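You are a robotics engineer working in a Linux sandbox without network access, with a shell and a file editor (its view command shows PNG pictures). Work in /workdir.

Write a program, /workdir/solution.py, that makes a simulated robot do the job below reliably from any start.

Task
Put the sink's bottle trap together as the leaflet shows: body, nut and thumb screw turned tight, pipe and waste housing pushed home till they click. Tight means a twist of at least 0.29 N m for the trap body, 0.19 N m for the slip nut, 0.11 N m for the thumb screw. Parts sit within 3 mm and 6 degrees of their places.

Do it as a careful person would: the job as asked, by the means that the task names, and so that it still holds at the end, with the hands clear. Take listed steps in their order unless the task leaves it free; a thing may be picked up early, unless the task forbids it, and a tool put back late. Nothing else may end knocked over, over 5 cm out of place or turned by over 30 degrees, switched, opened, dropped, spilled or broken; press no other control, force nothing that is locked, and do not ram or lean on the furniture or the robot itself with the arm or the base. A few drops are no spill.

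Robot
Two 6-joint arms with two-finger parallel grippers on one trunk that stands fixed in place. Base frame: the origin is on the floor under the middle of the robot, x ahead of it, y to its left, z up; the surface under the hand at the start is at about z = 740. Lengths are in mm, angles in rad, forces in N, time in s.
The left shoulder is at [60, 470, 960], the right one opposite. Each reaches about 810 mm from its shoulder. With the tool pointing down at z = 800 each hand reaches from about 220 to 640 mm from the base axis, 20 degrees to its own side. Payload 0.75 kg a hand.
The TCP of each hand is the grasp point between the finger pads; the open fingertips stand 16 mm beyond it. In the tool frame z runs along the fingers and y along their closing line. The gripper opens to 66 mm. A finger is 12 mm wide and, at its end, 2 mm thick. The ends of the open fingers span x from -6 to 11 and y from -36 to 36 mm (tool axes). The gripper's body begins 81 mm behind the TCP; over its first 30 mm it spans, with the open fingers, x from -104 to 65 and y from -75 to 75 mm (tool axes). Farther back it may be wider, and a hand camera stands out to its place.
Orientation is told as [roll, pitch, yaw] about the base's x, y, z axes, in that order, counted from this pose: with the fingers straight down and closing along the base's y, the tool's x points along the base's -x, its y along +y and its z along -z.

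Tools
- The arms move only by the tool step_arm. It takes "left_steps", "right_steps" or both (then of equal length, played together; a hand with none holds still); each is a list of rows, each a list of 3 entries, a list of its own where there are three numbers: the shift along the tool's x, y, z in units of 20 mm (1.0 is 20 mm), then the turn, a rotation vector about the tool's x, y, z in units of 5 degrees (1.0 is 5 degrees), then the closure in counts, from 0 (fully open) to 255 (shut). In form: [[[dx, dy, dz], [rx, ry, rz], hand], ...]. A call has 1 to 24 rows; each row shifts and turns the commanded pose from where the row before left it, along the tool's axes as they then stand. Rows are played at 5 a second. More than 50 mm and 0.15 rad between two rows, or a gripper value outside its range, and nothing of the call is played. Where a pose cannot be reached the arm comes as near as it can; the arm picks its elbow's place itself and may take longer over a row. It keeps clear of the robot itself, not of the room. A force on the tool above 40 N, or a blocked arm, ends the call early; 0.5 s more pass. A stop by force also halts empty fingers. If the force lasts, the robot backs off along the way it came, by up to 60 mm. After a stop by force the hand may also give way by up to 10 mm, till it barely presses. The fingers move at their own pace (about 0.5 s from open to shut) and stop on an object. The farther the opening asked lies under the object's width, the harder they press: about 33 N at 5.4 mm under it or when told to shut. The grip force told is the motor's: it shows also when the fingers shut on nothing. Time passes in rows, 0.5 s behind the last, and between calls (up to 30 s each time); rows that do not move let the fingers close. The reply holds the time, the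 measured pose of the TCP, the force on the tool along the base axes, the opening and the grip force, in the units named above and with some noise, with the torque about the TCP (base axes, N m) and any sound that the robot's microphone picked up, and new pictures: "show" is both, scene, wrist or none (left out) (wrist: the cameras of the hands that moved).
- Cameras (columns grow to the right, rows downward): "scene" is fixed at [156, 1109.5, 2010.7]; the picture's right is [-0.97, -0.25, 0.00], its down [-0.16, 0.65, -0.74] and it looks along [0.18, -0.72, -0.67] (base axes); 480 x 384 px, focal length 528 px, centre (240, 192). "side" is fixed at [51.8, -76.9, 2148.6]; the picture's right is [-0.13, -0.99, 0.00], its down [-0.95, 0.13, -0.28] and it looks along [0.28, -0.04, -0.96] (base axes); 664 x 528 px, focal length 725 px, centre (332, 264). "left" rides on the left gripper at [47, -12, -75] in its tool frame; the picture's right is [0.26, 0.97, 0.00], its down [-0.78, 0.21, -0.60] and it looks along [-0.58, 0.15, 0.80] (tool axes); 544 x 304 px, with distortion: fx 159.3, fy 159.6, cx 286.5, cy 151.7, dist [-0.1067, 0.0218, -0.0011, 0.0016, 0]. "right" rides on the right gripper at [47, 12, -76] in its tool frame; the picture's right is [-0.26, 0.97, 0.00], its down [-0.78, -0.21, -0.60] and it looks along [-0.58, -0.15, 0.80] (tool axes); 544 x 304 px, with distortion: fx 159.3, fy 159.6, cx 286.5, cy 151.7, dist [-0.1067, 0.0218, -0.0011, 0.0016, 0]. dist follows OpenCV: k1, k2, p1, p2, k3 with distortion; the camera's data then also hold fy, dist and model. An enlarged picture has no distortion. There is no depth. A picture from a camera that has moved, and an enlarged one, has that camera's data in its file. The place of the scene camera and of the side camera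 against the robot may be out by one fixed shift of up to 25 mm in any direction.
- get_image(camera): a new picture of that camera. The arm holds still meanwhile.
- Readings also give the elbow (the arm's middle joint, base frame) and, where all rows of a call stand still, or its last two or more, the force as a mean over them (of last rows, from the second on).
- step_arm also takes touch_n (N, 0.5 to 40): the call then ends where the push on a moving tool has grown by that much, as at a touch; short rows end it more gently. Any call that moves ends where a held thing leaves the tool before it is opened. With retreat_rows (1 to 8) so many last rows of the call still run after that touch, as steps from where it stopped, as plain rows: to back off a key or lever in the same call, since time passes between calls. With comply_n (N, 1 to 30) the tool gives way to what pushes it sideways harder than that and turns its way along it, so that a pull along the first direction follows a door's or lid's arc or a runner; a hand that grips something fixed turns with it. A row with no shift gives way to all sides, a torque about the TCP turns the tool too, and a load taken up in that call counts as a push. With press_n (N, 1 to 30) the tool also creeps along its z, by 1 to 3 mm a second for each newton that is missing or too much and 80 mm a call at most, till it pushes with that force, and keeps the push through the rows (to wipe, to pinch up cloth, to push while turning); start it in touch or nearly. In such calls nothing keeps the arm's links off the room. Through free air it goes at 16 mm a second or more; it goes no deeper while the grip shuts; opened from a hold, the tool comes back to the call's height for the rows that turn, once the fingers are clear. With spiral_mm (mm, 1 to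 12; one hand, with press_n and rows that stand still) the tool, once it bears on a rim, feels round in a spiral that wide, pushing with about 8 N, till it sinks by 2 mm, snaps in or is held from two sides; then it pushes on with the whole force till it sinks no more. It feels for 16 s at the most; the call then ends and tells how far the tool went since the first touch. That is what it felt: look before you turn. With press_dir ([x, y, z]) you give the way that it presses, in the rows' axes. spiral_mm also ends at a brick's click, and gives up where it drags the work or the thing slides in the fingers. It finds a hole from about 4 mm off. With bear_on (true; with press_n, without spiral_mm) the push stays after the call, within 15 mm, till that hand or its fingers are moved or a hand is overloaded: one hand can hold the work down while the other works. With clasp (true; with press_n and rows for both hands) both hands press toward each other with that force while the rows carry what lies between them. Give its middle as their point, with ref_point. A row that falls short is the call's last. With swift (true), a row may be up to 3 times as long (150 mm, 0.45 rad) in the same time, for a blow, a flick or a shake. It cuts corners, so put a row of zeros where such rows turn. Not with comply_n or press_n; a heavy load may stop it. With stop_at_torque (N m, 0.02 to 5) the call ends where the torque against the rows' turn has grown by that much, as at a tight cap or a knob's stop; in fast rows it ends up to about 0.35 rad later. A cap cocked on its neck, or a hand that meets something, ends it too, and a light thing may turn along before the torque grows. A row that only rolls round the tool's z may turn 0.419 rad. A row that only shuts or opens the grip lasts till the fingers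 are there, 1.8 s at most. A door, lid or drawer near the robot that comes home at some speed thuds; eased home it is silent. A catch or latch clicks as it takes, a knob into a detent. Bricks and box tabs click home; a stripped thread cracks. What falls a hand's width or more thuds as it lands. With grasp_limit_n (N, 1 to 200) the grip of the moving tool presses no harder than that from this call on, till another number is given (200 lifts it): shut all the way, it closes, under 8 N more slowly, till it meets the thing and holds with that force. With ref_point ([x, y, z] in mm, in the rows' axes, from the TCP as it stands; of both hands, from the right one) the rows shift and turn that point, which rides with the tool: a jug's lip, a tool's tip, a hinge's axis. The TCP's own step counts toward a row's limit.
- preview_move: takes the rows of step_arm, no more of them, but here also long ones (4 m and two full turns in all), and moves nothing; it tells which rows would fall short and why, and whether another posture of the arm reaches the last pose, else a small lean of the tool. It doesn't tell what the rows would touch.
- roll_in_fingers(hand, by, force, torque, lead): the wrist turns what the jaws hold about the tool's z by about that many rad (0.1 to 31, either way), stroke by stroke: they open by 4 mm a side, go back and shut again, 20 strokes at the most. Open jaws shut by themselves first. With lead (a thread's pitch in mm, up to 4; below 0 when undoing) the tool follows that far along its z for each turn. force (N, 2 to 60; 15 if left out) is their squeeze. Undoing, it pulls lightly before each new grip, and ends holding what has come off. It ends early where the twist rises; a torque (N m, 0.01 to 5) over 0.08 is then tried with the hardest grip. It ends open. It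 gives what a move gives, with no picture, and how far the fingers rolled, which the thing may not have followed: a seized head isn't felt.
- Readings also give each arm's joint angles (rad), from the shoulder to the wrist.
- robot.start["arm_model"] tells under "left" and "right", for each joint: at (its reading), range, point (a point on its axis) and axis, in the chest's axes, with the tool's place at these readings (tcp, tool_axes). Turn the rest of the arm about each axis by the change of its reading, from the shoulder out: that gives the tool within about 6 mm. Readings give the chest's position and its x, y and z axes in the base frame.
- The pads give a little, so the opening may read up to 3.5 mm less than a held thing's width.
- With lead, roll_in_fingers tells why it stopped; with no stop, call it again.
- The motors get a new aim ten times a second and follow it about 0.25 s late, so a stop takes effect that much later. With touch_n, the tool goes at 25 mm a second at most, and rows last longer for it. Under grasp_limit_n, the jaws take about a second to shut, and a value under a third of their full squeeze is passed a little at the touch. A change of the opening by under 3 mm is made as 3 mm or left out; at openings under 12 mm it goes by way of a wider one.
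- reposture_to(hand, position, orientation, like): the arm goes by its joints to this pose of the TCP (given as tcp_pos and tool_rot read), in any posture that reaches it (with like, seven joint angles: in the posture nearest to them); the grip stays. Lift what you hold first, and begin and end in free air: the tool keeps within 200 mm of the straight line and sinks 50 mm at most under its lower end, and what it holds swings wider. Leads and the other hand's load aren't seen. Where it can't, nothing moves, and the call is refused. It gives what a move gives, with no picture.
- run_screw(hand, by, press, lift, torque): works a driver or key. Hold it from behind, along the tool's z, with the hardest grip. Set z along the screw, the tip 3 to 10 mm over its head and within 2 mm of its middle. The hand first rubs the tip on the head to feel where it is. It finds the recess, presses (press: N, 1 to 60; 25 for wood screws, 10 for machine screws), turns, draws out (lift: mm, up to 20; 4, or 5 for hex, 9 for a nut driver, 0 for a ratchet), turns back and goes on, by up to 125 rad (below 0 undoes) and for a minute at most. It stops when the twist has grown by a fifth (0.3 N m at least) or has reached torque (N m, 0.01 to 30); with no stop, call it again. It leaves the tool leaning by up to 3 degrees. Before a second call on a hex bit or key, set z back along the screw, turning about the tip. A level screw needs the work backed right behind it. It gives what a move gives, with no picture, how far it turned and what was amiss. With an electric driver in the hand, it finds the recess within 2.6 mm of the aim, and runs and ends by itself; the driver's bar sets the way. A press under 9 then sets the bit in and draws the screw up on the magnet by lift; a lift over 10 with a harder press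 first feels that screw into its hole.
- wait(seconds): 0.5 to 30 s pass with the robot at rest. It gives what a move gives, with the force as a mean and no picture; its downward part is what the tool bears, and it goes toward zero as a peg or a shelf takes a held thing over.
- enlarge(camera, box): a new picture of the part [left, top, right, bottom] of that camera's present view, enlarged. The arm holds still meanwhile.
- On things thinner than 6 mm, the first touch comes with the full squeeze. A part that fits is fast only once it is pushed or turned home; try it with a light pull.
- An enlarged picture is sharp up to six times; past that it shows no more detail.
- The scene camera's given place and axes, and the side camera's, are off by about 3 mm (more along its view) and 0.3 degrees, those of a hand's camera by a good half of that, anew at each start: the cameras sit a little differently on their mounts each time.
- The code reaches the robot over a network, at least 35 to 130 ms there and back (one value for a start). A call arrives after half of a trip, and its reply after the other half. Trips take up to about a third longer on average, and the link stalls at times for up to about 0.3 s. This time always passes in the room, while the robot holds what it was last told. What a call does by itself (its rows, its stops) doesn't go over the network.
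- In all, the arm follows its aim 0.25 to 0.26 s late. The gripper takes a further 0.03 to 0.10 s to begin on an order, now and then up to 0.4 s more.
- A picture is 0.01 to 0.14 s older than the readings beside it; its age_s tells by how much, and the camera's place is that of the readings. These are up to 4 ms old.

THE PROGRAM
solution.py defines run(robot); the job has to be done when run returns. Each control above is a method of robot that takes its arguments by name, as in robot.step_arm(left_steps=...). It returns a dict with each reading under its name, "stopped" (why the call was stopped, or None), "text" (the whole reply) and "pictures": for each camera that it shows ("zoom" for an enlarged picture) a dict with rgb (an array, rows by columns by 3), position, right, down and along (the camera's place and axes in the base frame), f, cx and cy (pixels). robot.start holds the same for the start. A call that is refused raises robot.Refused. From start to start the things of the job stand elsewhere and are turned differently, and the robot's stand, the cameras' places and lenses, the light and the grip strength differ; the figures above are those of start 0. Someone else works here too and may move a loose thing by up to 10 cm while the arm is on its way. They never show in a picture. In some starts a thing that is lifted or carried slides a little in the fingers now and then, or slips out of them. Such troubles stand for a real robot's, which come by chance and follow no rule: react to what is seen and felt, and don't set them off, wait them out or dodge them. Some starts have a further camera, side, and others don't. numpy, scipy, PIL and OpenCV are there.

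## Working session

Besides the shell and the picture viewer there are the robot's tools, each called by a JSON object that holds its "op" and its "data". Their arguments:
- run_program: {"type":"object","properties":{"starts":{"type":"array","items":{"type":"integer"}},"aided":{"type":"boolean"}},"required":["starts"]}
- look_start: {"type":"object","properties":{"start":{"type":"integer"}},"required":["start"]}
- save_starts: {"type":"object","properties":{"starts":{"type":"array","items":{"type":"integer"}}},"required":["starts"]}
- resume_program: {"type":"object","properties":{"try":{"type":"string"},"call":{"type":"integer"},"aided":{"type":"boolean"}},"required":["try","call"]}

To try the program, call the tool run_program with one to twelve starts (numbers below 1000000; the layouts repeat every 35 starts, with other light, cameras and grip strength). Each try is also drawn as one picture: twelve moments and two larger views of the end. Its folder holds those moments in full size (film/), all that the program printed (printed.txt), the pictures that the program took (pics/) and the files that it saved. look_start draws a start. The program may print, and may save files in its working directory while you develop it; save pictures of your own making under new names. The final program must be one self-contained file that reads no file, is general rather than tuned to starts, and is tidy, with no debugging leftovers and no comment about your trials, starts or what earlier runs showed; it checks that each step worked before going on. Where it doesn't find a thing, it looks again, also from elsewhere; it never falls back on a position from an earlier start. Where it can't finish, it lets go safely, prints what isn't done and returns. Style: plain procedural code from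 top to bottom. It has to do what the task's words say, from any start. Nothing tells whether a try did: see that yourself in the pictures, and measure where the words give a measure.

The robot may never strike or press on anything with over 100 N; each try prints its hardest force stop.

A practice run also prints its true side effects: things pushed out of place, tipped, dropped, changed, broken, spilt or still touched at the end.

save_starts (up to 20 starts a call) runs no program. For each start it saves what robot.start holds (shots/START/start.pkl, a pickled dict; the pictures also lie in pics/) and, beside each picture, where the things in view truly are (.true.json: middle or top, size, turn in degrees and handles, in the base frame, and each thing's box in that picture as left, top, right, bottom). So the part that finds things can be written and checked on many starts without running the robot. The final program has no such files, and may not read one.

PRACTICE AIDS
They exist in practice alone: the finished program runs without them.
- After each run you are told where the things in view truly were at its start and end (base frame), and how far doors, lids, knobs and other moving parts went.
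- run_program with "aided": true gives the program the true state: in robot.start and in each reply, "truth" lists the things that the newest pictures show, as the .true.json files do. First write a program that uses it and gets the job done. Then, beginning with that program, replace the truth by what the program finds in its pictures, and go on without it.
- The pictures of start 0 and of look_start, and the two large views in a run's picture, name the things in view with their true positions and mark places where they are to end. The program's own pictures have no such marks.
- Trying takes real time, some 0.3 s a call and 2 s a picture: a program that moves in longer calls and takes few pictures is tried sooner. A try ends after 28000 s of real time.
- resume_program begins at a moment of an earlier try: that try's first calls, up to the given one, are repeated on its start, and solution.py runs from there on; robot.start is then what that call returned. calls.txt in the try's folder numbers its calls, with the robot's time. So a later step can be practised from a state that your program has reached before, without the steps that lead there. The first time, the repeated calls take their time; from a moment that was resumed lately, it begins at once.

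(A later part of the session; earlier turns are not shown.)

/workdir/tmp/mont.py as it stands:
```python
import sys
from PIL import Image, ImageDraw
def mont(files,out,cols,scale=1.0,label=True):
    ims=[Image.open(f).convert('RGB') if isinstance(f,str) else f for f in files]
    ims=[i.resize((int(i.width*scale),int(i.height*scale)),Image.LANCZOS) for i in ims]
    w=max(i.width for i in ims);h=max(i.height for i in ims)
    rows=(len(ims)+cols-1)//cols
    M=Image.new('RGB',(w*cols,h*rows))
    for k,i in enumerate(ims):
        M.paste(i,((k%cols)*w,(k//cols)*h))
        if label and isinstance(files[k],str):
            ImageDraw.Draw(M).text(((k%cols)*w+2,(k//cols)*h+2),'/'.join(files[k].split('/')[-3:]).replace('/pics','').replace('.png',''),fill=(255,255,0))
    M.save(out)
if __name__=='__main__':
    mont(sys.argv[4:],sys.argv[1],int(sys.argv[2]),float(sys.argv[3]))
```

```bash
cd /workdir && cat src/4_motion.py src/5_looking.py
```

```text
# ---------------------------------------------------------------- moving

OPEN = 66.0
TRAVEL_FLOOR = BOARD_TOP + 43
PARKED = {hand: np.array([.1 * SIDE[hand], -.45, 1.8, 0, 1.79, 0]) for hand in HANDS}

# How far each joint gives (rad for each N m), and how far friction lets it trail its aim.
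GIVE = np.array([0, .0075, .007, 0, 0, 0])
SLACK = np.array([.001, .013, .0075, .001, .003, 0])

# The gripper behind its fingers, as balls in the tool frame: x, y, z, radius.
GRIPPER_BALLS = np.array(
    [(x, y, z, 15) for x in (-10, 12) for y in (-62, -31, 0, 31, 62) for z in (-94, -112)]
    + [(-84, 0, -104, 27), (-50, 0, -120, 22), (47, 0, -82, 18), (0, 0, -140, 34), (0, 0, -172, 34), (0, 0, -200, 38)],
    float)


class Trouble(Exception):
    """A step did not go as planned."""


def arm_balls(hand, joints, width):
    """Centres and radii of balls that stand for the fingers, the gripper and the forearm."""
    tool, _, places = chain(hand, joints + state.errors[ERROR_SLOT[hand]][:6])
    fingers = np.vstack(finger_points(width))
    centres = np.vstack([apply(tool, fingers), apply(tool, GRIPPER_BALLS[:, :3]), np.linspace(places[4], places[2], 7)[1:]])
    return apply(foot_pose(hand), centres), np.r_[np.zeros(len(fingers)), GRIPPER_BALLS[:, 3], [42] * 6]


def held_by(hand):
    return next((thing for thing in state.things.values() if thing.hand == hand), None)


def distance_to(thing, points):
    """Distance from points to the drums that enclose the thing."""
    distances, local = [], apply(inv(pose_of(thing)), points)
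    for to_piece, drums in thing.shape.drums:
        x, y, z = apply(to_piece, local).T[:, :, None]
        out = np.array([np.hypot(x, y) - drums[:, 0], np.maximum(z - drums[:, 2], drums[:, 1] - z)])
        distances.append(norm(np.maximum(out, 0), axis=0) + np.minimum(out.max(0), 0))
    return np.hstack(distances).min(1)


def clearance(hand, joints, width=None, spare=(), at_work=False):
    """The least room between an arm with its load and the board, the leaflet, the things and the other arm.

    At work, the load is not counted and the fingers may come right down to the table."""
    centres, radii = arm_balls(hand, joints, state.width[hand] if width is None else width)
    load = held_by(hand)
    if load and not at_work:
        points = apply(tool_pose(hand, joints) @ own_pose(load), load.shape.hull)
        centres, radii = np.vstack([centres, points]), np.r_[radii, np.zeros(len(points))]
    room = centres[:, 2] - (np.where(radii == 0, TABLE_TOP - 50, BOARD_TOP) if at_work else TRAVEL_FLOOR)
    beyond = centres[:, 0] - state.leaflet_x - .36 * (np.minimum(centres[:, 2], 1005) - TABLE_TOP)
    room = np.minimum(room, np.maximum.reduce([-beyond, centres[:, 2] - 1010, state.leaflet_y - centres[:, 1]]))
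    for thing in state.things.values():
        if thing is not load and thing.name not in spare:
            if (norm(centres - middle_of(thing), axis=1) - radii).min() < thing.shape.size + 40:
                room = np.minimum(room, distance_to(thing, centres))
    if "arm" not in spare:
        others, sizes = arm_balls(OTHER[hand], state.joints[OTHER[hand]], state.width[OTHER[hand]])
        room = np.minimum(room, (norm(centres[:, None] - others, axis=2) - sizes).min(1) - 5)
    return min((room - radii).min(), 40)


def note(reply):
    """Keeps the readings of a reply; the tool's pose gives the joints their last digits."""
    for hand in HANDS:
        roll, pitch, yaw = reply[hand + "_tool_rot"]
        turn = rot(Z * yaw) @ rot(Y * pitch) @ rot(X * roll) @ pointing(0)
        joints = np.array(reply[hand + "_joint angles"])[[0, 1, 3, 4, 5, 6]]
        joints[[0, 3, 5]] *= -SIDE[hand]
        state.joints[hand] = joints_near(hand, joints, frame(turn, reply[hand + "_tcp_pos"]), 1)
        state.width[hand] = reply[hand + "_gripper_width"]
    state.reply = reply


def note_sag(hand, weight):
    """Keeps track of how far the joints would rest from their aims if their motors did not strain."""
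    joints, aim = state.joints[hand], state.aim[hand]
    aimed = joints_near(hand, joints_near(hand, joints, aim, .001), aim, .001)
    wrench = np.r_[np.array(state.reply[hand + "_force"]) / 1000, state.reply[hand + "_moment"]]
    state.sag[hand] += weight * (joints - aimed - GIVE * (wrench @ jacobian(hand, joints)) - state.sag[hand])


def play(hand, aims, openings=None, **options):
    """Sends the arm's aim through these poses (as the motors read them). Tells whether it got through."""
    rows = []
    for aim, opening in zip(aims, openings or [state.opening[hand]] * len(aims)):
        start, state.opening[hand], closure = state.aim[hand], opening, int(round(255 * (1 - opening / OPEN)))
        twist = np.r_[aim[:3, 3] - start[:3, 3], rotvec(aim @ inv(start))]
        count = int(max(norm(twist[:3]) / 49, norm(twist[3:]) / .147)) + 1
        for k in range(count):
            pose = twisted(start, twist * (k + 1) / count, start[:3, 3])
            step, state.aim[hand] = inv(state.aim[hand]) @ pose, pose
            rows.append([np.round(step[:3, 3] / 20, 6).tolist(), np.round(np.degrees(rotvec(step)) / 5, 6).tolist(), closure])
    for first in range(0, len(rows), 24):
        note(state.robot.step_arm(**{hand + "_steps": rows[first:first + 24]}, **options))
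        if state.reply["stopped"]:
            state.aim[hand] = read_pose(hand, state.joints[hand])
            note_sag(hand, 1)
            return False
    note_sag(hand, .4)
    return True


def pause(hand, rows=1):
    play(hand, [state.aim[hand]] * rows)


def joint_path(hand, corners, stride):
    """Joint readings along straight legs in joint space, easing in and out, each step a legal row."""
    dense = np.vstack([corners[:1]] + [np.linspace(a, b, 13)[1:] for a, b in zip(corners, corners[1:])])
    poses = [read_pose(hand, joints) for joints in dense]
    steps = [max(norm(a[:3, 3] - b[:3, 3]) / stride, norm(rotvec(inv(a) @ b)) / .125, np.abs(turn).max() / .2, 1e-6)
             for a, b, turn in zip(poses, poses[1:], np.diff(dense, axis=0))]
    gone = np.r_[0, np.cumsum(steps)]
    count = int(gone[-1] + 2.2)
    pace = np.minimum(1, .45 * np.minimum(np.arange(count) + 1, count - np.arange(count)))
    stops = np.cumsum(pace) / pace.sum() * gone[-1]
    return np.array([np.interp(stops, gone, column) for column in dense.T]).T


def raised(hand, joints, lift):
    """Joints with the tool this much higher, drawn in toward the shoulder if the reach asks for it."""
    pose = tool_pose(hand, joints)
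    for back in (0, .3, .7, 1.2):
        higher = joints_for(hand, shift(lift * (Z - back * heading(joints[0]))) @ pose)
        if higher is not None and np.abs(higher - joints).max() < 1:
            return higher
    return joints - [0, lift / 500, 0, 0, 0, 0]


def find_path(hand, goal, spare=()):
    start = state.joints[hand]
    ends = [(tool_pose(hand, joints)[:3, 3], clearance(hand, joints, spare=spare)) for joints in (start, goal)]
    routes = [[start, raised(hand, start, a), raised(hand, goal, b), goal]
              for a, b in ((0, 0), (40, 0), (0, 40), (40, 40), (110, 30), (30, 110), (110, 110), (230, 40), (40, 230),
                           (230, 230))]
    routes += [[start, raised(hand, start, lift), PARKED[hand], raised(hand, goal, lift), goal] for lift in (60, 200)]
    for route in routes:
        for joints in joint_path(hand, route, 15):
            place = tool_pose(hand, joints)[:3, 3]
            needed = min([22] + [room - 3 + .2 * norm(place - end) for end, room in ends])
            if clearance(hand, joints, spare=spare) < needed:
                break
        else:
            return joint_path(hand, route, 20 if held_by(hand) else 36)
    return None


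def travel(hand, goal):
    """Takes an arm to these joints through free air, moving the other one aside if it is in the way."""
    path = find_path(hand, goal) if clearance(hand, goal) >= min(20, clearance(hand, goal, spare=["arm"])) else None
    if path is None and np.abs(state.joints[OTHER[hand]] - PARKED[OTHER[hand]]).max() > .2 and goal is not PARKED[hand]:
        travel(OTHER[hand], PARKED[OTHER[hand]])
        path = find_path(hand, goal)
    if path is None:
        raise Trouble(f"the {hand} arm has no free way")
    aims = [read_pose(hand, joints) for joints in path]
    if not play(hand, [read_pose(hand, state.joints[hand])] + aims + aims[-1:]):
        raise Trouble(f"the {hand} arm was stopped: {state.reply['stopped']}")


def park(hand):
    if np.abs(state.joints[hand] - PARKED[hand]).max() > .2:
        travel(hand, PARKED[hand])


def slide(hand, vector, stride=8.0, **options):
    """Shifts the arm's aim along a straight line without turning it."""
    count = int(norm(vector) / stride) + 1
    return play(hand, [shift(vector * (k + 1) / count) @ state.aim[hand] for k in range(count)], **options)


def start_up(robot):
    state.robot, state.joints, state.width = robot, {}, {}
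    note(robot.start)
    state.lens = robot.start["pictures"]
    state.aim = {hand: read_pose(hand, state.joints[hand]) for hand in HANDS}
    state.mount = {hand: inv(state.aim[hand]) @ picture_pose(state.lens[hand]) for hand in HANDS}
    state.opening = {hand: OPEN for hand in HANDS}
    state.sag = {hand: np.zeros(6) for hand in HANDS}
    state.errors, state.errors_cov = np.zeros(36), np.diag(ERROR_SPREAD ** 2)
    state.things, state.sighted, state.wood = {}, [], {}
    state.shapes, state.holds, state.on_pegs = dict(SHAPES), dict(HOLDS), set(RINGS)
    state.leaflet_x, state.leaflet_y = 570, -1000


# ---------------------------------------------------------------- looking

# Views of a part: the turn of the line of sight from the arm's bearing, its tilt and the hand's roll.
VIEWS_ROUND = ((0, .3, 0), (.6, .7, 1.3), (-.6, .7, -1.3), (0, .1, -2.5), (1.3, .9, 0), (-1.3, .9, 0), (PI, .3, 2.3))
NUDGED = [5, 5, 1, .02, .02, .1]
SLID = [2, 1, 3, .04, .12, .08]
PINCHED = [2, 2, 3, .15, .15, .1]


def viewing_pose(hand, target, distance, yaw, tilt, spin, inward=.15):
    """The tool pose from which its camera sees the target past the fingers, looking along yaw and tilt."""
    camera = camera_mount(hand)[:3, 3]
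    sight = unit(Z - inward * unit(camera * [1, 1, 0]))
    turn = pointing(yaw, tilt, spin) @ rot(unit(np.cross(sight, Z)) * angle(sight, Z))
    return frame(turn, target - turn @ (camera + distance * sight))


def nearer_hand(place):
    return "left" if place[1] > 0 else "right"


def overview(hand, place):
    """A picture from high above of about 450 by 230 mm of the table round a place."""
    target = np.r_[place[:2], BOARD_TOP]
    for tilt in np.arange(0, 1, .1):
        yaw = bearing(hand, target)
        joints = joints_for(hand, viewing_pose(hand, target, 400, yaw, tilt, yaw + .26 * SIDE[hand], .06))
        if joints is not None and clearance(hand, joints, spare=["arm"]) > 30:
            travel(hand, joints)
            return snapshot(hand, [170, 0, 404, 131])
    raise Trouble("a part of the table cannot be seen from above")


def face(hand, target, wish, distance=180):
    """Brings the hand's camera to the free place nearest to the wished view of a point."""
    offsets = sorted(itertools.product(range(-4, 5), range(-3, 5), range(-3, 4), range(4)), key=norm)
    for offset in offsets:
        turn, tilt, spin, farther = np.r_[wish, distance] + np.multiply(offset, [.3, .15, .5, 25])
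        joints = joints_for(hand, viewing_pose(hand, target, farther, bearing(hand, target) + turn, tilt, spin))
        if joints is not None and clearance(hand, joints, spare=["arm"]) > 28:
            return travel(hand, joints)
    raise Trouble("a part cannot be looked at closely")


def picture_of(hand, place, radius):
    return snapshot(hand, box_around(hand, place + radius * np.vstack([np.eye(3), -np.eye(3)])))


def picture_with(hand, names, margin=10):
    points = np.vstack([apply(pose_of(state.things[name]), state.things[name].shape.hull) for name in names])
    return snapshot(hand, box_around(hand, np.vstack([points + margin * way for way in (X, -X, Y, -Y)])))


def loosen(name, spread):
    """Starts a new belief about a thing that may have been moved by about this much."""
    thing = state.things[name]
    state.things[name] = new_thing(name, own_pose(thing), spread, thing.hand)


def fits(sighting):
    return sighting.support > .62 and sighting.share > .2 and sighting.surprise < 30


def sight(view, name, spread=None, guesses=()):
    """Tells whether the picture shows the thing where it is believed, or within spread of that or of a guess.
    Keeps what it shows."""
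    thing = state.things[name]
    others = [other for other in state.things.values() if other is not thing]
    sighting = match(view, thing, others)
    for pose in [own_pose(thing), *guesses] if spread is not None else ():
        moved = new_thing(name, pose, spread, thing.hand)
        second = match(view, moved, others)
        if fits(second) and (not fits(sighting) or second.support > sighting.support + .03):
            thing, sighting = moved, second
    if fits(sighting):
        state.things[name] = thing
        add_sighting(thing, sighting)
    return fits(sighting)


def askew(pose, lean, offset):
    """The pose shifted by offset and tipped by lean toward each of eight sides."""
    return [pose @ frame(rot(lean * np.cross(Z, way)), offset * way) for way in map(heading, np.arange(8) * PI / 4)]


def set_level(thing):
    """A part found standing on the board or the table stands level there, which tells the arms' tilt."""
    pose = own_pose(thing)
    for level in [BOARD_TOP + PEG_HEIGHT] if thing.name in state.on_pegs else [BOARD_TOP, TABLE_TOP]:
        if angle(pose[:3, 2], Z) < .05 and abs(pose[2, 3] - level) < (15 if thing.name in state.on_pegs else 4):
            upright = frame(rot(np.cross(pose[:3, 2], Z)) @ pose[:3, :3], np.r_[pose[:2, 3], level])
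            thing.guess, thing.pivot = upright, apply(upright, thing.shape.middle)
            thing.twist, thing.spread = pose_gap(thing.shape, pose, upright), np.array([30, 30, .5, .01, .01, .2])
            adjust()


def identify(hand, place, names, views=2):
    """Looks closely at a place from several sides and keeps whichever of these parts lies there."""
    face(hand, place, VIEWS_ROUND[0], 150 + max(state.shapes[name].size for name in names))
    view = picture_of(hand, place, 35 + max(state.shapes[name].size for name in names))
    spots = [place + 25 * heading(k * PI / 2) for k in range(4)] if views > 2 else [place]
    for leans in (RESTS, dict.fromkeys(names, range(0, 181, 15))):
        found = [c for c in candidates(view, {name: leans[name] for name in names}, spots)
                 if c.merit > .2 and c.sighting.support > .67 and (views > 2 or is_vacant(c))]
        if found:
            break
    else:
        return False
    best = max(found, key=lambda c: c.merit * c.sighting.support ** 6)
    thing = state.things[best.name] = new_thing(best.name, best.pose, [30, 30, 30, .3, .3, .3])
    add_sighting(thing, best.sighting)
    for wish in VIEWS_ROUND[1:] if len(state.things) % 2 else VIEWS_ROUND[2:0:-1] + VIEWS_ROUND[3:]:
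        face(hand, middle_of(thing), wish)
        sight(picture_with(hand, [best.name], 25 if views > 2 else 10), best.name)
        if len(thing.sightings) >= views:
            break
    if len(thing.sightings) < 2:
        state.sighted.pop()
        del state.things[best.name]
        adjust()
        return False
    set_level(thing)
    return True


def is_vacant(candidate):
    """Whether a part could rest at the candidate's pose, in front of the leaflet and not inside another."""
    lowest = apply(candidate.pose, state.shapes[candidate.name].hull)[:, 2].min()
    x, y, _ = candidate.place
    return (TABLE_TOP - 12 < lowest < BOARD_TOP + 20 and (x < state.leaflet_x + 20 or y < state.leaflet_y)
            and all(norm((middle_of(thing) - candidate.place)[:2]) > 25 for thing in state.things.values()
                    if thing.name in RESTS))


def pick_out(views, names, rests, close_views=2):
    """Goes to the likeliest places in these pictures, best first, till all these parts are identified."""
    wanted = {name: RESTS[name][:rests] for name in names if name not in state.things}
    found = [c for view in views for c in candidates(view, wanted)]
    tried = []
    for c in sorted(found, key=lambda c: -c.merit):
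        missing = [name for name in names if name not in state.things]
        if (c.name in missing and c.merit > .08 and len(tried) < 3 + len(wanted) and (close_views > 2 or is_vacant(c))
                and all(norm((c.place - place)[:2]) > 20 for place in tried)):
            tried.append(c.place)
            identify(c.sighting.hand if close_views > 2 else nearer_hand(c.place), c.place, missing, close_views)
    return all(name in state.things for name in names)


def sweep(hand, offset=0):
    """Overviews of this hand's half of the table."""
    near, far = (40, 300) if hand == "left" else (-170, -430)
    return [overview(hand, np.array(place) + offset) for place in ((330, far), (490, far), (490, near), (330, near))]


def search(names, rests=None, close_views=2, hands=HANDS):
    """Sweeps the table from changing places till these parts are found."""
    for offset in ((-50, 60), (60, -70), (0, 130)):
        if all(name in state.things for name in names):
            return
        pick_out([view for hand in hands for view in sweep(hand, offset)], names, rests, close_views)
    missing = [name for name in names if name not in state.things]
    if missing:
        raise Trouble("cannot find the " + " and the ".join(missing))


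def find_again(name):
    """Looks for a part that is not where it was believed: first round that place, then everywhere."""
    state.on_pegs.discard(name)
    if name in state.things:
        place = middle_of(state.things.pop(name))
        if pick_out([overview(nearer_hand(place), place + 60 * way * X) for way in (-1, 1)], [name], None):
            return
    search([name])


def locate_board():
    """Places the board, its pegs and its block by the rings on the pegs."""
    known = np.array([FIXTURES[name + " peg"] for name in RINGS])
    seen = np.array([middle_of(state.things[name])[:2] for name in RINGS])
    pairs = sorted(itertools.combinations(range(3), 2), key=lambda p: -norm(known[p[0]] - known[p[1]]))
    for i, j in pairs:
        along = (seen[i] - seen[j]) / (known[i] - known[j])[1]
        if abs(norm(along) - 1) < .03 and abs(along[0]) < .1:
            break
    turn = rot(Z * np.arctan2(-along[0], along[1]))
    state.board = frame(turn, np.r_[seen[i] - turn[:2, :2] @ known[i], BOARD_TOP])
    state.leaflet_x, state.leaflet_y = state.board[:2, 3] + [190, -80]
    for name, place in FIXTURES.items():
        state.things[name] = new_thing(name, state.board @ shift([*place, 0]), [5, 5, 1, .005, .005, .03])


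def survey():
    """Learns each arm's errors on a coloured ring, then finds the board and all the other parts."""
    views = {}
    for hand in HANDS:
        park(hand)
    for hand, ring in (("left", "washer"), ("right", "gasket")):
        views[hand] = sweep(hand)
        state.wood[hand] = wood_tint(views[hand])
        pick_out(views[hand], [ring], 1, len(VIEWS_ROUND))
        search([ring], 1, len(VIEWS_ROUND), [hand])
    state.leaflet_x, state.leaflet_y = middle_of(state.things["gasket"])[:2] + [250, 50]
    pick_out(views["left"] + views["right"], list(RESTS), 1)
    search(list(RESTS))
    far_hand = OTHER[state.things["bowl"].sightings[0].hand]
    for wish in VIEWS_ROUND[:2]:
        face(far_hand, middle_of(state.things["bowl"]), wish)
        sight(picture_with(far_hand, ["bowl"], 20), "bowl")
    locate_board()
```

```bash
cd /workdir && cat src/6_handling.py src/7_steps.py dev/dbg.py dev/e2.py build.sh o.sh
```

```text
# ---------------------------------------------------------------- steering

HOVER = 65.0


def push_on(hand, way=-Z):
    return -np.dot(state.reply[hand + "_force"], way)


def approach_way(tool):
    """As near straight down as the fingers can go without moving along their closing line."""
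    return unit(tool[2, 1] * tool[:3, 1] - Z)


def come_over(hand, goal, height=HOVER):
    """Brings the tool over a pose and some way down, which takes up the joints' slack, and sets it straight."""
    way = approach_way(goal)
    joints = joints_for(hand, shift(-height * way) @ goal)
    if joints is None:
        raise Trouble(f"the {hand} arm cannot reach its place")
    travel(hand, joints)
    slide(hand, 22 * way)
    straighten(hand, goal)


def straighten(hand, goal):
    for _ in range(2):
        tool, way = tool_pose(hand), approach_way(goal)
        miss, turn = goal[:3, 3] - tool[:3, 3], rotvec(goal @ inv(tool))
        aside = miss - (miss @ way) * way
        if norm(turn) > .009 or norm(aside) > 3:
            aim = state.aim[hand]
            play(hand, [twisted(aim, np.r_[aside + 3 * way, turn] * part, aim[:3, 3]) for part in (.4, .7, 1)])


def steer(hand, tip, target, way=-Z, bear=5, narrow=12):
    """Brings a point of the tool to a target in short steps. Tells whether it got there before something
    pushed back by `bear` N.

    The elbow follows small corrections only the way it is already sliding. For one the other way it is swung
    through its slack and back, which is left out on the last `narrow` mm."""
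    wrist = apply(tool_pose(hand), -LINKS[5]) + target - apply(tool_pose(hand), tip) - 12 * way
    flow = np.sign((wrist - SHOULDER[hand]) @ way)
    pushes, swings = [], 0
    for _ in range(70):
        miss = target - apply(tool_pose(hand), tip)
        if miss @ way < .6:
            return True
        _, axes, places = chain(hand, state.joints[hand])
        downstream = flow * unit(np.cross(way, axes[1]))
        ahead = miss @ downstream
        across = miss - (miss @ way) * way - ahead * downstream
        if miss @ way > narrow and (swings == 0 or ahead < -.7 and swings < 5):
            swing = flow * .022 * np.cross(axes[2], places[4] - places[2])
            correction = (ahead - 1) * downstream + .8 * across
            moves = [swing, swing + correction, swing + correction, swing / 2 + correction + way / 2, correction + way]
            swings += 1
        else:
            step = np.clip(.35 * miss @ way, min(2, miss @ way), 8)
            moves = [step * way + np.clip(.6 * (ahead - .5), 0, .35 * step) * downstream + .7 * across]
        pushes.append(push_on(hand, way))
        if not play(hand, [shift(move) @ state.aim[hand] for move in moves]) or push_on(hand, way) > np.clip(np.median(pushes), 2, 5) + bear:
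            return False
    return False


def aim_for(hand, joints, force=0 * Z):
    """The aim that takes the arm on to these close joints, where it pushes with this force."""
    strain = GIVE * (force / 1000 @ jacobian(hand, joints)[:3]) + SLACK * np.clip((joints - state.joints[hand]) / .002, -1, 1)
    return read_pose(hand, joints - state.sag[hand] + strain)


def back_off(hand, distance=HOVER):
    """Draws the tool straight back the way it came, as far as the arm reaches."""
    tool = tool_pose(hand)
    heights = [height for height in (0, 1, 3, 6, 10, 15, *range(22, 200, 10)) if height < distance] + [distance]
    path = [joints_for(hand, shift(-approach_way(tool) * height) @ tool) for height in heights]
    play(hand, [aim_for(hand, joints) for joints in path if joints is not None])


# ---------------------------------------------------------------- grips

FINGERTIPS = np.array([2.5, -.7, 16.3])
# Where a part is held: piece, height on its axis, width there, how far the fingertips reach past that,
# and for a grip on a ring's wall that wall's radius.
HOLDS = {"bowl": [(0, 38.5, 48.6, 4, 0), (0, 28.5, 58, 8, 0)],
         "seal": [(0, 0, 3.5, 0, 26.75), (0, 0, 3.5, 0, -26.75), (0, 1.5, 57, 6, 0)],
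         "body": [(0, 71, 46.2, 7, 0), (0, 8, 57, 9, 0), (1, 44, 32.2, 7, 0)],
         "washer": [(0, 4, 41, 1, 0)],
         "nut": [(0, 10, 55, 8, 0)],
         "pipe": [(0, 78.5, 32, 6, 0), (0, 45, 32, 9, 0), (0, 20, 32, 9, 0)],
         "housing": [(0, 31.5, 57, 9, 0)],
         "gasket": [(0, 0, 6.5, 0, 25.25), (0, 0, 6.5, 0, -25.25), (0, 2, 57, 6, 0)],
         "strainer": [(0, 10.3, 58, 4, 0)],
         "screw": [(0, 31, 24, 7, 0)]}
RUBBER = ("seal", "gasket")


def grips(name, pitches):
    """Ways to hold a part, the fingers pitched by these angles from its axis."""
    thing, found = state.things[name], []
    pose = pose_of(thing)
    for rank, (piece, height, width, bite, wall) in enumerate(state.holds[name]):
        place = thing.shape.pieces[piece][1] @ shift(Z * height)
        up, pad = (pose @ place)[2], FINGERTIPS - bite * Z
        for spin, pitch in itertools.product(np.arctan2(up[1], up[0]) + np.arange(24) * PI / 12, pitches):
            grip = place @ frame(pointing(spin, pitch)) @ shift(wall * Y)
            if wall:  # A leaning ring is taken at its high side, the fingers leaning half as much.
                if (pose @ grip)[2, 3] - up[3] < abs(wall) * norm(up[:2]) - 1.2:
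                    continue
                grip = grip @ frame(rot(X * (pose @ grip)[2, 1] / 2))
            grip = grip @ shift(-pad)
            tool = pose @ grip
            tilt, slant = angle(tool[:3, 2], -Z), abs(tool[2, 1])
            if tilt < 1.1 and slant < .51:
                found.append(Record(pose=grip, pad=pad, width=width, opening=min(OPEN, width + (10 if wall else 18)),
                                    wall=wall, cost=.3 * rank + tilt ** 2 + 2 * slant + .4 * pitch ** 2))
    return found


def room_for(hand, tool, opening, *names):
    """How easily the tool can come down to this pose at a part: a cost, or None if it cannot."""
    path = [joints_for(hand, shift(-height * approach_way(tool)) @ tool) for height in (0, HOVER / 2, HOVER + 5)]
    if any(joints is None or joints[4] < .45 or joints[2] < .45 or abs(joints[5]) > 2.9 for joints in path):
        return None
    room = min(clearance(hand, joints, opening, [*names, names[0] + " peg", "arm"], True) for joints in path)
    return 2 / room + .03 * path[0][5] ** 2 + .1 / path[0][4] if room > 2.5 else None


def on_peg(name):
    pose = pose_of(state.things[name])
    return name in RINGS and angle(pose[:3, 2], Z) < .15 and 5 < pose[2, 3] - BOARD_TOP < 16


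def usable_grips(hand, name, pitches):
    """The grips that this hand can take on the part as it lies, the easiest first."""
    thing, usable = state.things[name], []
    for grip in grips(name, pitches):
        tool = pose_of(thing) @ grip.pose
        # A peg fills its ring, and has ribs along the board's diagonals.
        if on_peg(name) and np.abs(tool[:3, 1] @ state.board[:3, :2]).max() < .96:
            continue
        if name in RUBBER and on_peg(name) == bool(grip.wall):
            continue
        fingers = apply(tool, np.vstack(finger_points(grip.width + 2) + finger_points(grip.opening)))
        ground = np.where((np.abs(apply(inv(state.board), fingers)[:, :2]) < BOARD_HALF + 4).all(1), BOARD_TOP, TABLE_TOP)
        if (fingers[:, 2] - ground).min() > (-2 if grip.wall else 1.5) and (grip.wall or distance_to(thing, fingers).min() > 0):
            cost = room_for(hand, tool, grip.opening, name)
            if cost is not None:
                grip.cost += cost
                usable.append(grip)
    return sorted(usable, key=lambda grip: grip.cost)


def set_fingers(hand, opening, force=200):
    state.opening[hand] = opening
    play(hand, [state.aim[hand]] * 3, grasp_limit_n=force)


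class Lost(Trouble):
    """A part is not where it was believed to be."""

    def __init__(self, name):
        super().__init__(f"the {name} is not where it was")
        self.name = name


def check(hand, name, spread, guesses=()):
    """Looks at a thing from where the hand is, and raises Lost if it is not within spread of its place."""
    if not any(sight(picture_with(hand, [name], margin), name, spread, guesses) for margin in (10, 25)):
        raise Lost(name)


def grasp(hand, name, grip):
    """Brings the fingers round a part, with two looks on the way, and shuts them gently."""
    state.opening[hand] = grip.opening
    come_over(hand, pose_of(state.things[name]) @ grip.pose)
    for short in (22, -1.2 if grip.wall else 0):
        check(hand, name, NUDGED)
        goal = pose_of(state.things[name]) @ grip.pose
        steer(hand, grip.pad, apply(goal, grip.pad) - short * approach_way(goal), approach_way(goal), 2.5 if short < 0 else 5)
    if norm(apply(goal, grip.pad) - apply(tool_pose(hand), grip.pad)) > 5:
        back_off(hand)
        raise Trouble(f"the fingers did not get round the {name}")
    if not grip.wall:
        set_fingers(hand, grip.width - 7, 3)
    state.grip = grip


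def pick(hand, name, grip):
    grasp(hand, name, grip)
    set_fingers(hand, max(grip.width - 12, 0))
    spread = PINCHED if grip.wall else SLID
    state.things[name] = new_thing(name, inv(tool_pose(hand)) @ pose_of(state.things[name]), spread, hand)
    state.on_pegs.discard(name)
    back_off(hand)
    check(hand, name, spread)


def unseat(hand, name, grip):
    """Sets a rubber ring half off its peg, where its wall can be reached. Held from outside it would squash."""
    grasp(hand, name, grip)
    tool, seat = tool_pose(hand), pose_of(state.things[name])
    way = unit(np.cross(tool[:3, 1], Z))
    way *= np.sign(way @ (SHOULDER[hand] - tool[:3, 3]))
    path = [joints_for(hand, shift(lift * Z + aside * way) @ tool) for lift, aside in ((0, 0), (7, 0), (10, 6), (11, 13))]
    state.opening[hand] = grip.width - 12
    play(hand, [aim_for(hand, joints) for joints in path if joints is not None], grasp_limit_n=9)
    set_fingers(hand, OPEN)
    back_off(hand)
    state.on_pegs.discard(name)
    state.things[name] = new_thing(name, shift(4 * way) @ seat, NUDGED)
    check(hand, name, [5, 5, 2, .08, .08, .1], askew(shift(-2 * Z) @ seat, .3, 8))


def let_go(hand):
    thing = held_by(hand)
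    pose = pose_of(thing)
    if push_on(hand) > 4:
        play(hand, [aim_for(hand, state.joints[hand], -2 * Z)])
    set_fingers(hand, state.grip.opening)
    state.things[thing.name] = new_thing(thing.name, pose, [2, 2, 2, .04, .04, .05])


def put_down(hand, name, pose):
    come_over(hand, pose @ inv(own_pose(state.things[name])))
    check(hand, name, SLID)
    held = own_pose(state.things[name])
    goal = pose @ inv(held)
    straighten(hand, goal)
    steer(hand, held[:3, 3], pose[:3, 3] - Z, bear=3)
    let_go(hand)
    back_off(hand)
    state.things[name] = new_thing(name, pose, [3, 3, 1, .03, .03, .1])
    check(hand, name, NUDGED)


def free_spots(name, cost):
    """Places on the board with room for this part and the fingers round it, the cheapest first."""
    grid = [(x, y, 0) for x in np.arange(-130, 131, 10) for y in np.arange(-330, 331, 15)]
    spots = apply(state.board, grid)
    room = np.min([distance_to(thing, spots + Z * height) for thing in state.things.values() if thing.name != name
                   for height in (12, 30)], 0) - state.shapes[name].size
    costs = [cost(spot) + 2 * max(0, 25 - gap) if gap > 6 else np.inf for spot, gap in zip(spots, room)]
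    chosen = []
    for index in np.argsort(costs):
        if np.isfinite(costs[index]) and len(chosen) < 6 and all(norm(spots[index] - spot) > 35 for spot in chosen):
            chosen.append(spots[index])
    return chosen


def move_part(hand, name, pitches, goals):
    """Takes a part to one of these poses, turned about the vertical as suits the arm. Tells whether there is a way."""
    for grip in usable_grips(hand, name, pitches)[:12]:
        for goal in goals:
            middle = apply(goal, state.shapes[name].middle)
            poses = [twisted(goal, np.r_[0, 0, 0, Z * yaw], middle) for yaw in np.arange(18) * PI / 9]
            costs = [room_for(hand, pose @ grip.pose, grip.opening, name) or np.inf for pose in poses]
            if min(costs) < np.inf:
                pick(hand, name, grip)
                put_down(hand, name, poses[np.argmin(costs)])
                return True
    return False


# ---------------------------------------------------------------- putting the trap together

AXIAL = [0.0]
SLANTED = np.radians([0, 15, -15, 30, -30, 45, -45, 55, -55, 65, -65])
ANY_WAY = np.radians(range(-165, 181, 15))


def stack_pose():
    """The upright pose of the bowl with all that is on it so far."""
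    pose = pose_of(state.things["bowl"])
    return frame(rot(np.cross(pose[:3, 2], Z)) @ pose[:3, :3], pose[:3, 3])


def bring_over(hand, name, roll=0.0):
    """Holds the part over the stack, on its axis, with the wrist's roll near this value."""
    top = state.shapes["bowl"].height
    held = own_pose(state.things[name])
    options = []
    for yaw in np.arange(24) * PI / 12:
        place = stack_pose() @ frame(rot(Z * yaw), Z * (top - 8))
        cost = room_for(hand, place @ inv(held), state.grip.opening, "bowl")
        if cost is not None:
            options.append((cost + abs(joints_for(hand, place @ inv(held))[5] - roll), place))
    if not options:
        raise Trouble(f"the {name} cannot be brought over the trap")
    place = min(options, key=lambda option: option[0])[1]
    come_over(hand, place @ inv(held))
    view = picture_with(hand, [name, "bowl"])
    for thing, spread in ((name, SLID), ("bowl", NUDGED)):
        sight(view, thing, spread)
    straighten(hand, place @ inv(own_pose(state.things[name])))


def lower(hand, name, height, bear=4):
    """Steers the held part's foot down the stack's axis toward this height. Gives the height it got to."""
    foot = own_pose(state.things[name])[:3, 3]
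    stack = pose_of(state.things["bowl"])
    steer(hand, foot, apply(stack, Z * height), bear=bear)
    return apply(inv(stack) @ tool_pose(hand), foot)[2]


def seat_of(hand, name, height):
    """Looks at a part left on the stack, from above and from the side: its pose in the bowl's frame."""
    for side in (False, True):
        if side:
            face(hand, middle_of(state.things[name]), (1.0, 1.05, 0), 190)
        view = picture_with(hand, [name, "bowl"])
        sight(view, "bowl", NUDGED)
        seat = stack_pose() @ shift(Z * height)
        guesses = [seat] + askew(seat @ shift(4 * Z), .18, 1) if name in RINGS and not side else []
        if not sight(view, name, [3, 3, 3, .06, .06, .2], guesses):
            raise Lost(name)
    return inv(stack_pose()) @ pose_of(state.things[name])


def press_down(hand, name, height, opening):
    """Presses a ring home with both fingertips, one of them on its high side."""
    lean = pose_of(state.things[name])[:3, 2]
    tools = [shift(stack_pose()[:3, 3] + Z * height) @ frame(pointing(np.arctan2(lean[1], lean[0]) + turn)) @ shift(-FINGERTIPS)
             for turn in (PI / 2, -PI / 2)]
    state.opening[hand] = opening
    come_over(hand, min(tools, key=lambda tool: room_for(hand, tool, opening, name, "bowl") or np.inf))
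    check(hand, "bowl", NUDGED)
    steer(hand, FINGERTIPS, apply(stack_pose(), Z * (height - 2)), bear=9, narrow=25)
    back_off(hand)


def add_to_stack(name, seat):
    upright = frame(rot(Z * np.arctan2(seat[1, 0], seat[0, 0])), Z * seat[2, 3])
    pieces = [(profile, upright @ pose) for profile, pose in state.things.pop(name).shape.pieces]
    state.shapes["bowl"] = make_shape(state.shapes["bowl"].pieces + pieces)
    loosen("bowl", [1, 1, .5, .005, .005, .05])


# ======== dev only
import pickle, time, os, traceback
np.set_printoptions(linewidth=200, suppress=True, precision=2)
TRUE_NAMES={'trap bowl':'bowl','bowl seal':'seal','pipe washer':'washer','waste gasket':'gasket','slip nut':'nut','inlet pipe':'pipe','waste housing':'housing','waste strainer':'strainer','thumb screw':'screw','trap body':'body','trap board':'board','trap leaflet':'leaflet'}
VIEWS=[]; LOG=[]; TRUTH={}; CALLS=[0]
def say(*a):
    with open('o.txt','a') as f: print(*a,file=f)
class Spy:
    def __init__(s,robot): s.r=robot; s.start=robot.start; s.Refused=robot.Refused; s.eat(robot.start)
    def eat(s,r):
        for t in r.get('truth') or []: TRUTH[TRUE_NAMES.get(t['name'],t['name'])]=t
    def __getattr__(s,n):
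        def f(**k):
            CALLS[0]+=1
            r=getattr(s.r,n)(**k); s.eat(r)
            if n not in('enlarge','get_image'):
                x=[l for l in r['text'].split('\n') if not l.startswith(('right_','chest','left_','time','truth')) and 'joints allow' not in l]
                if x or r['stopped']: say('   !!',CALLS[0],n,r['stopped'],x)
                h=k.get('hand') or ('left' if 'left_steps' in k else 'right')
                note(r);q=state.joints[h];c=read_joints(h,state.aim[h]);p=tool_pose(h)[:3,3];F=np.array(r[h+'_force']);b=bearing(h,p)
                LOG.append(dict(call=CALLS[0],hand=h,q=q,aim=state.aim[h],F=F,M=r[h+'_moment'],n=len(k.get(h+'_steps',[])),rows=k.get(h+'_steps'),stopped=r['stopped'],t=r['time']))
                with open('moves.txt','a') as g: print(CALLS[0],n[:4] if n!='step_arm' else '',h[0],len(k.get(h+'_steps',[])),f'r{reach(h,p):.1f} t{b*550:.1f} z{p[2]:.1f} F {F@heading(b):.0f} {F@heading(b+PI/2):.0f} {F[2]:.1f} Mz',r[h+'_moment'][2],'w',r[h+'_gripper_width'],r[h+'_grip_force'],f'q6 {q[5]:.2f} lag',*((q-c)*1e3).round().astype(int) if c is not None else '',*[f'{a}={b}' for a,b in k.items() if 'steps' not in a],x or '',file=g)
            return r
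        return f
def _peek(r,h):
    q=np.array(r[h+'_joint angles'])[[0,1,3,4,5,6]];q[[0,3,5]]*=-SIDE[h];return q
_snapshot=snapshot
def snapshot(hand,box):
    v=_snapshot(hand,box); v.truth=dict(TRUTH); v.call=CALLS[0]; v.tag=''; VIEWS.append(v); return v
def dump():
    pickle.dump(LOG,open('log.pkl','wb'))
    pickle.dump(dict(views=[{k:x for k,x in vars(v).items() if k!='maps'} for v in VIEWS],mount=state.mount,errors=state.errors,wood=state.wood,cov=state.errors_cov),open('views.pkl','wb'))
def outside(P,rad,cam=None):
    cam=cam or ('side' if 'side' in state.lens else 'scene');c=state.lens[cam];d=apply(inv(picture_pose(c)),P)
    u=c['f']*d[:2]/d[2]+[c['cx'],c['cy']];r=c['f']*rad/d[2]
    return state.robot.enlarge(camera=cam,box=[int(max(x,0)) for x in np.r_[u-r,u+r]])
def tr(n):
    t=TRUTH[n];return f"{n} {t['centre']} yaw {t['yaw']} tilt {t['tilt']} z {t['foot_top_z']}"
_edge_maps=edge_maps;_kept=[]
def edge_maps(view,scale):
    if not any(v is view for v in _kept):
        _kept.append(view)
        if len(_kept)>2: _kept.pop(0).maps={}
    return _edge_maps(view,scale)
def _dots(view,shape,pose):
    try: view.__dict__.setdefault('dots',[]).append(project(view,clear_outline(view,shape,pose,1.5,())[0]))
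    except Exception: pass
def desc(n):
    t=state.things[n];P=pose_of(t);s=f"{n} at {P[:3,3].round(1)} tilt {np.degrees(angle(P[:3,2],Z)):.1f}"
    if t.hand: O=own_pose(t);s+=f" in hand {O[:3,3].round(1)} axis {(O[:3,2]*57.3).round(1)}"
    return s
_match=match;LAST=[]
def match(view,thing,others=()):
    s=_match(view,thing,others);LAST.append(s);del LAST[:-30];return s
_sight=sight
def sight(view,name,spread=None,guesses=()):
    del LAST[:];old=state.things[name];ok=_sight(view,name,spread,guesses);LAST[1:]=sorted(LAST[1:],key=lambda s:s.support)[-1:];view.tag+=' '+name+('' if ok else '?');t=state.things[name]
    _dots(view,t.shape,t.sightings[-1].pose if ok else LAST[-1].pose)
    say(f"#{view.call} {view.hand[0]} sight {'ok' if ok else 'FAIL'}{' new' if t is not old else ''}",' '.join(f's{s.support:.2f} h{s.share:.2f} x{s.surprise:.0f}' for s in LAST),desc(name));return ok
_identify=identify
def identify(hand,place,names,*a):
    before=set(state.things);ok=_identify(hand,place,names,*a);say(f'#{CALLS[0]} identify',place.round(),set(state.things)-before or 'NOTHING');return ok
def checkpoint(tag):
    say(f'== checkpoint {tag} call {CALLS[0]} t {state.reply["time"]}')
    pickle.dump(({k:v for k,v in vars(state).items() if k not in('robot',)},CALLS[0],TRUTH),open(f'cp_{tag}.pkl','wb'))
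def restore(robot):
    """Loads the checkpoint whose readings match this start, if any."""
    import glob
    if robot.start['time']==0: start_up(Spy(robot));return False
    for f in sorted(glob.glob('/workdir/runs/*/cp_*.pkl'),reverse=True):
        o=open(os.path.dirname(f)+'/o.txt').read();tag=os.path.basename(f)[3:-4]
        t=[float(l.split()[-1]) for l in o.split('\n') if l.startswith(f'== checkpoint {tag} ')]
        if not t or abs(t[-1]-robot.start['time'])>40: continue
        d,c,T=pickle.load(open(f,'rb'))
        if all(norm(np.subtract(d['reply'][h+'_tcp_pos'],robot.start[h+'_tcp_pos']))<.9 for h in HANDS):
            vars(state).update(d);CALLS[0]=c;TRUTH.update(T);state.robot=Spy(robot);note(robot.start);say('restored',f);vars(state).setdefault('sag',{h:np.zeros(6) for h in HANDS});return True
    raise RuntimeError('no checkpoint %s %s'%(robot.start['time'],robot.start['left_tcp_pos']))
_steer=steer
def steer(hand,tip,target,*a,**k):
    c=CALLS[0];ok=_steer(hand,tip,target,*a,**k);m=apply(tool_pose(hand),tip)-target;q=state.joints[hand][0]
    say(f'#{CALLS[0]} {hand[0]} steer {CALLS[0]-c} steps {"ok" if ok else "HIT"} rad {m@heading(q):.1f} tan {m@heading(q+PI/2):.1f} z {m[2]:.1f} F {state.reply[hand+"_force"]} reach {reach(hand,target):.0f}');return ok
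_pick=pick
def pick(hand,name,grip):
    T=pose_of(state.things[name])@grip.pose;say(f'#{CALLS[0]} PICK {name} {hand} w {grip.width} wall {grip.wall} tilt {np.degrees(angle(T[:3,2],-Z)):.0f} slant {T[2,1]:.2f} cost {grip.cost:.2f}')
    _pick(hand,name,grip);say('   width',state.width[hand],state.reply[hand+'_grip_force'])
def photo(hand,P,rad,tag):
    v=picture_of(hand,P,rad);v.tag=tag;return v
def turn_no(first):
    import glob
    return len([d for d in glob.glob('/workdir/runs/*/film.png') if int(d.split('/')[3][:3])>=first])
def inhand(hand,name,tag,z0=10):
    v=photo(hand,apply(tool_pose(hand),Z*z0),42,tag);best=None
    for z in (z0-4,z0,z0+4):
        for p in (-.5,-.25,0,.25,.5):
            s=_match(v,new_thing(name,frame(rot(Y*(PI+p)),[1,0,z])@shift(-SHAPES[name].middle),[2,1,3,.05,.12,.05],hand))
            if best is None or s.support>best.support: best=s
    O=camera_mount(hand)@best.pose;return f's{best.support:.2f} mid {apply(O,SHAPES[name].middle).round(1)} ax {(O[:2,2]*57.3).round()}'
def S(seat): return f'seat {seat[:3,3].round(1)} tilt {np.degrees(angle(seat[:3,2],Z)):.1f}'
def run(robot):
    try:
        restore(robot);hand='right';name='seal';state.holds=dict(HOLDS)
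        for n in FIXTURES: state.things[n].shape=state.shapes[n]=SHAPES[n]
        while on_peg(name): unseat(hand,name,usable_grips(hand,name,AXIAL)[0])
        pick(hand,name,usable_grips(hand,name,AXIAL)[0])
        pause(hand);checkpoint('sealheld')
        bring_over(hand,name)
        say('height',lower(hand,name,44.5+max(0,FINGERTIPS[2]-own_pose(state.things[name])[2,3]),2.5));photo(hand,middle_of(state.things[name]),45,'low')
        let_go(hand);back_off(hand);seat=seat_of(hand,name,30);say(S(seat))
        if seat[2,3]>31.5: press_down(hand,name,33,49.5);seat=seat_of(hand,name,30);say(S(seat))
        add_to_stack(name,seat)
        pause(hand);checkpoint('seal')
        name='body';hand=nearer_hand(middle_of(state.things[name]));P=middle_of(state.things[name])
        spots=free_spots(name,lambda p:3*max(0,reach(hand,p)-500)+.2*norm(p-P))
        say(spots[0],move_part(hand,name,SLANTED,[shift(p) for p in spots]))
        pause(hand);checkpoint('bodyup')
    except Exception: say(traceback.format_exc());print('EXC')
    finally: dump()
#!/bin/bash
# ./build.sh            -> final;  ./build.sh exp.py -> with dev tools and an experiment
cd /workdir; cat src/[1-9]*.py > solution.py
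if [ -n "$1" ]; then cat dev/dbg.py "$@" >> solution.py; fi
python -c "compile(open('solution.py').read(),'s','exec')"
#!/bin/bash
# o.sh [regex cols scale raw] : newest run's log (+ montage)
cd /workdir; R=$(ls -d runs/* | tail -1); date +%H:%M; echo $R; grep -v -e restored -e '^    *[~^]' $R/o.txt | cut -c1-${W:-160}
if [ -n "$1" ]; then python tmp/sv.py $R "$@"; fi
```

View /workdir/start0/pics/000_scene.png

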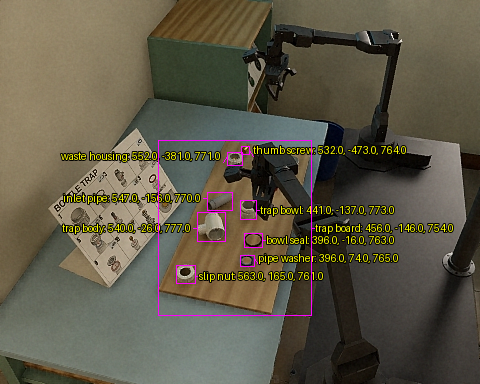

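```bash
cd /workdir && cat runs/036_start0/o.txt | cut -c1-170; cat tmp/sv.py; ls tmp; ls runs/036_start0; cat runs/036_start0/printed.txt | head -50
```

```text
restored /workdir/runs/017_start0/cp_bowl.pkl
#141 r sight ok s0.82 h1.00 x1 s0.82 h1.00 x0 seal at [394.3 -17.7 761.6] tilt 0.1
#148 r steer 7 steps ok rad -0.5 tan 0.6 z -0.9 F [1.9, 2.2, 2.2] reach 562
#149 r sight ok s0.80 h1.00 x0 s0.80 h1.00 x0 seal at [394.3 -17.7 761.7] tilt 0.2
#156 r steer 7 steps ok rad -0.0 tan 0.7 z 0.4 F [-1.0, -1.5, 3.3] reach 562
#161 r sight ok new s0.62 h0.56 x46 s0.83 h1.00 x9 seal at [396.2 -21.4 761.3] tilt 19.0
#161 PICK seal right w 3.5 wall 26.75 tilt 13 slant 0.15 cost 0.49
#165 r sight ok s0.82 h0.76 x7 s0.82 h0.76 x0 seal at [395.9 -21.2 761.6] tilt 19.2
#173 r steer 8 steps ok rad 1.4 tan 1.5 z -0.4 F [2.3, 2.7, 2.2] reach 575
#174 r sight ok s0.82 h0.78 x1 s0.82 h0.78 x0 seal at [395.8 -21.2 761.4] tilt 19.4
#182 r steer 8 steps ok rad -0.3 tan -0.3 z -1.7 F [-11.0, -14.7, 1.0] reach 578
#185 r sight ok s0.81 h0.57 x0 s0.81 h0.57 x0 seal at [384.2 -38.2 800. ] tilt 17.0 in hand [  3.5 -27.3  16.5] axis [ -1.   -3.9 -57.2]
   width 2.8 33.1
== checkpoint sealheld call 186 t 297.7
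#190 r sight ok s0.80 h0.57 x0 s0.80 h0.58 x0 seal at [321.7   2.9 826.4] tilt 0.8 in hand [  3.5 -27.3  16.4] axis [ -1.1  -3.5 -57.2]
#190 r sight ok new s0.39 h0.72 x2 s0.78 h0.87 x5 bowl at [315.   -5.8 753.1] tilt 0.2
#202 r steer 10 steps ok rad 0.4 tan 0.7 z 0.1 F [1.2, 0.4, 3.0] reach 530
height 44.58428037187532
#206 r sight ok s0.70 h0.85 x0 s0.70 h0.85 x0 bowl at [315.   -5.7 753.2] tilt 0.1
#206 r sight ok new s0.67 h0.85 x19 s0.83 h0.93 x6 seal at [314.2  -6.2 791. ] tilt 12.1
#208 r sight ok s0.76 h0.87 x3 s0.76 h0.87 x0 bowl at [315.   -5.7 752.9] tilt 0.4
#208 r sight ok s0.80 h0.82 x4 s0.80 h0.82 x1 seal at [314.6  -6.1 790. ] tilt 14.2
seat [-0.2 -0.5 37. ] tilt 14.2
#212 r sight ok s0.74 h0.77 x0 s0.74 h0.76 x0 bowl at [315.   -5.7 753. ] tilt 0.3
#220 r steer 8 steps HIT rad 7.6 tan -4.7 z 11.6 F [5.5, 6.1, 14.4] reach 530
#222 r sight ok new s0.55 h0.52 x34 s0.67 h0.56 x1 bowl at [317.6  -3.4 753.3] tilt 0.4
#222 r sight ok new s0.35 h0.56 x16 s0.82 h0.88 x29 seal at [317.4  -3.1 788.9] tilt 12.8
#224 r sight ok s0.77 h0.91 x0 s0.77 h0.91 x0 bowl at [317.6  -3.4 753.1] tilt 0.4
#224 r sight ok s0.80 h0.78 x2 s0.80 h0.78 x0 seal at [317.4  -3.3 790. ] tilt 12.2
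seat [-0.2 -0.  36.9] tilt 12.2
== checkpoint seal call 225 t 344.7
#225 PICK body right w 46.2 wall 0 tilt 30 slant 0.26 cost 1.52
#230 r sight ok new s0.32 h1.00 x3 s0.82 h1.00 x4 body at [503.6  -1.6 781.3] tilt 91.1
#231 r steer 1 steps ok rad -7.3 tan -0.4 z -3.8 F [-2.6, -0.6, -4.1] reach 618
#232 r sight ok s0.82 h0.97 x0 s0.82 h0.97 x0 body at [503.6  -1.6 781.3] tilt 91.1
#243 r steer 11 steps ok rad 0.5 tan -0.3 z -0.2 F [-9.9, -6.9, 2.2] reach 623
#247 r sight ok s0.80 h0.82 x2 s0.80 h0.82 x2 body at [484.2 -11.2 829.7] tilt 92.3 in hand [68.4 -2.2 39.1] axis [-52.6   0.9 -22.7]
   width 45.2 31.9
#251 r sight ok s0.78 h0.81 x0 s0.78 h0.81 x0 body at [ 425.  -136.1  795.8] tilt 0.6 in hand [68.4 -2.2 39. ] axis [-52.6   0.9 -22.7]
#261 r steer 9 steps ok rad -0.4 tan -0.1 z 0.6 F [-6.3, -11.8, 3.0] reach 496
#264 r sight ok s0.81 h0.53 x1 s0.81 h0.53 x1 body at [ 423.4 -136.3  752.7] tilt 0.1
[ 424.02 -133.39  752.  ] True
== checkpoint bodyup call 265 t 398.2
import pickle,sys,re,os
from PIL import Image,ImageDraw
sys.path.insert(0,'/workdir/tmp')
from mont import mont
if os.path.exists('/workdir/tmp/m1.png'): os.remove('/workdir/tmp/m1.png')
V=pickle.load(open(sys.argv[1]+'/views.pkl','rb'))['views'];ims=[]
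for i,v in enumerate(V):
    if re.search(sys.argv[2],f"#{v['call']} {v['tag']}"):
        im=Image.fromarray(v['rgb']);d=ImageDraw.Draw(im)
        if len(sys.argv)<6:
            for u in v.get('dots',[]): d.point([tuple(x) for x in u],fill=(0,255,0))
        d.text((2,2),f"{v['call']} {v['hand'][0]} {v['tag']}",fill=(255,255,0));ims.append(im)
mont(ims,'/workdir/tmp/m1.png',int(sys.argv[3]),float(sys.argv[4]))
a1.py
a2.py
a3.py
a4.py
a5.py
a6.py
a7.py
a8.py
a9.py
b1.py
b2.py
b3.py
ba.py
c1.py
c2.py
c3.py
c4.py
c5.py
c6.py
c7.py
c8.py
c9.py
d1.py
d2.py
d3.py
d4.py
fing.py
m1.png
m2.png
m3.png
mont.py
o1
obs.pkl
obs2.pkl
obs3.pkl
show.py
sv.py
tr.py
tr2.py
views.pkl
views2.pkl
calls.txt
cp_bodyup.pkl
cp_seal.pkl
cp_sealheld.pkl
film
film.png
log.pkl
moves.txt
o.txt
pics
printed.txt
solution.py
views.pkl
```

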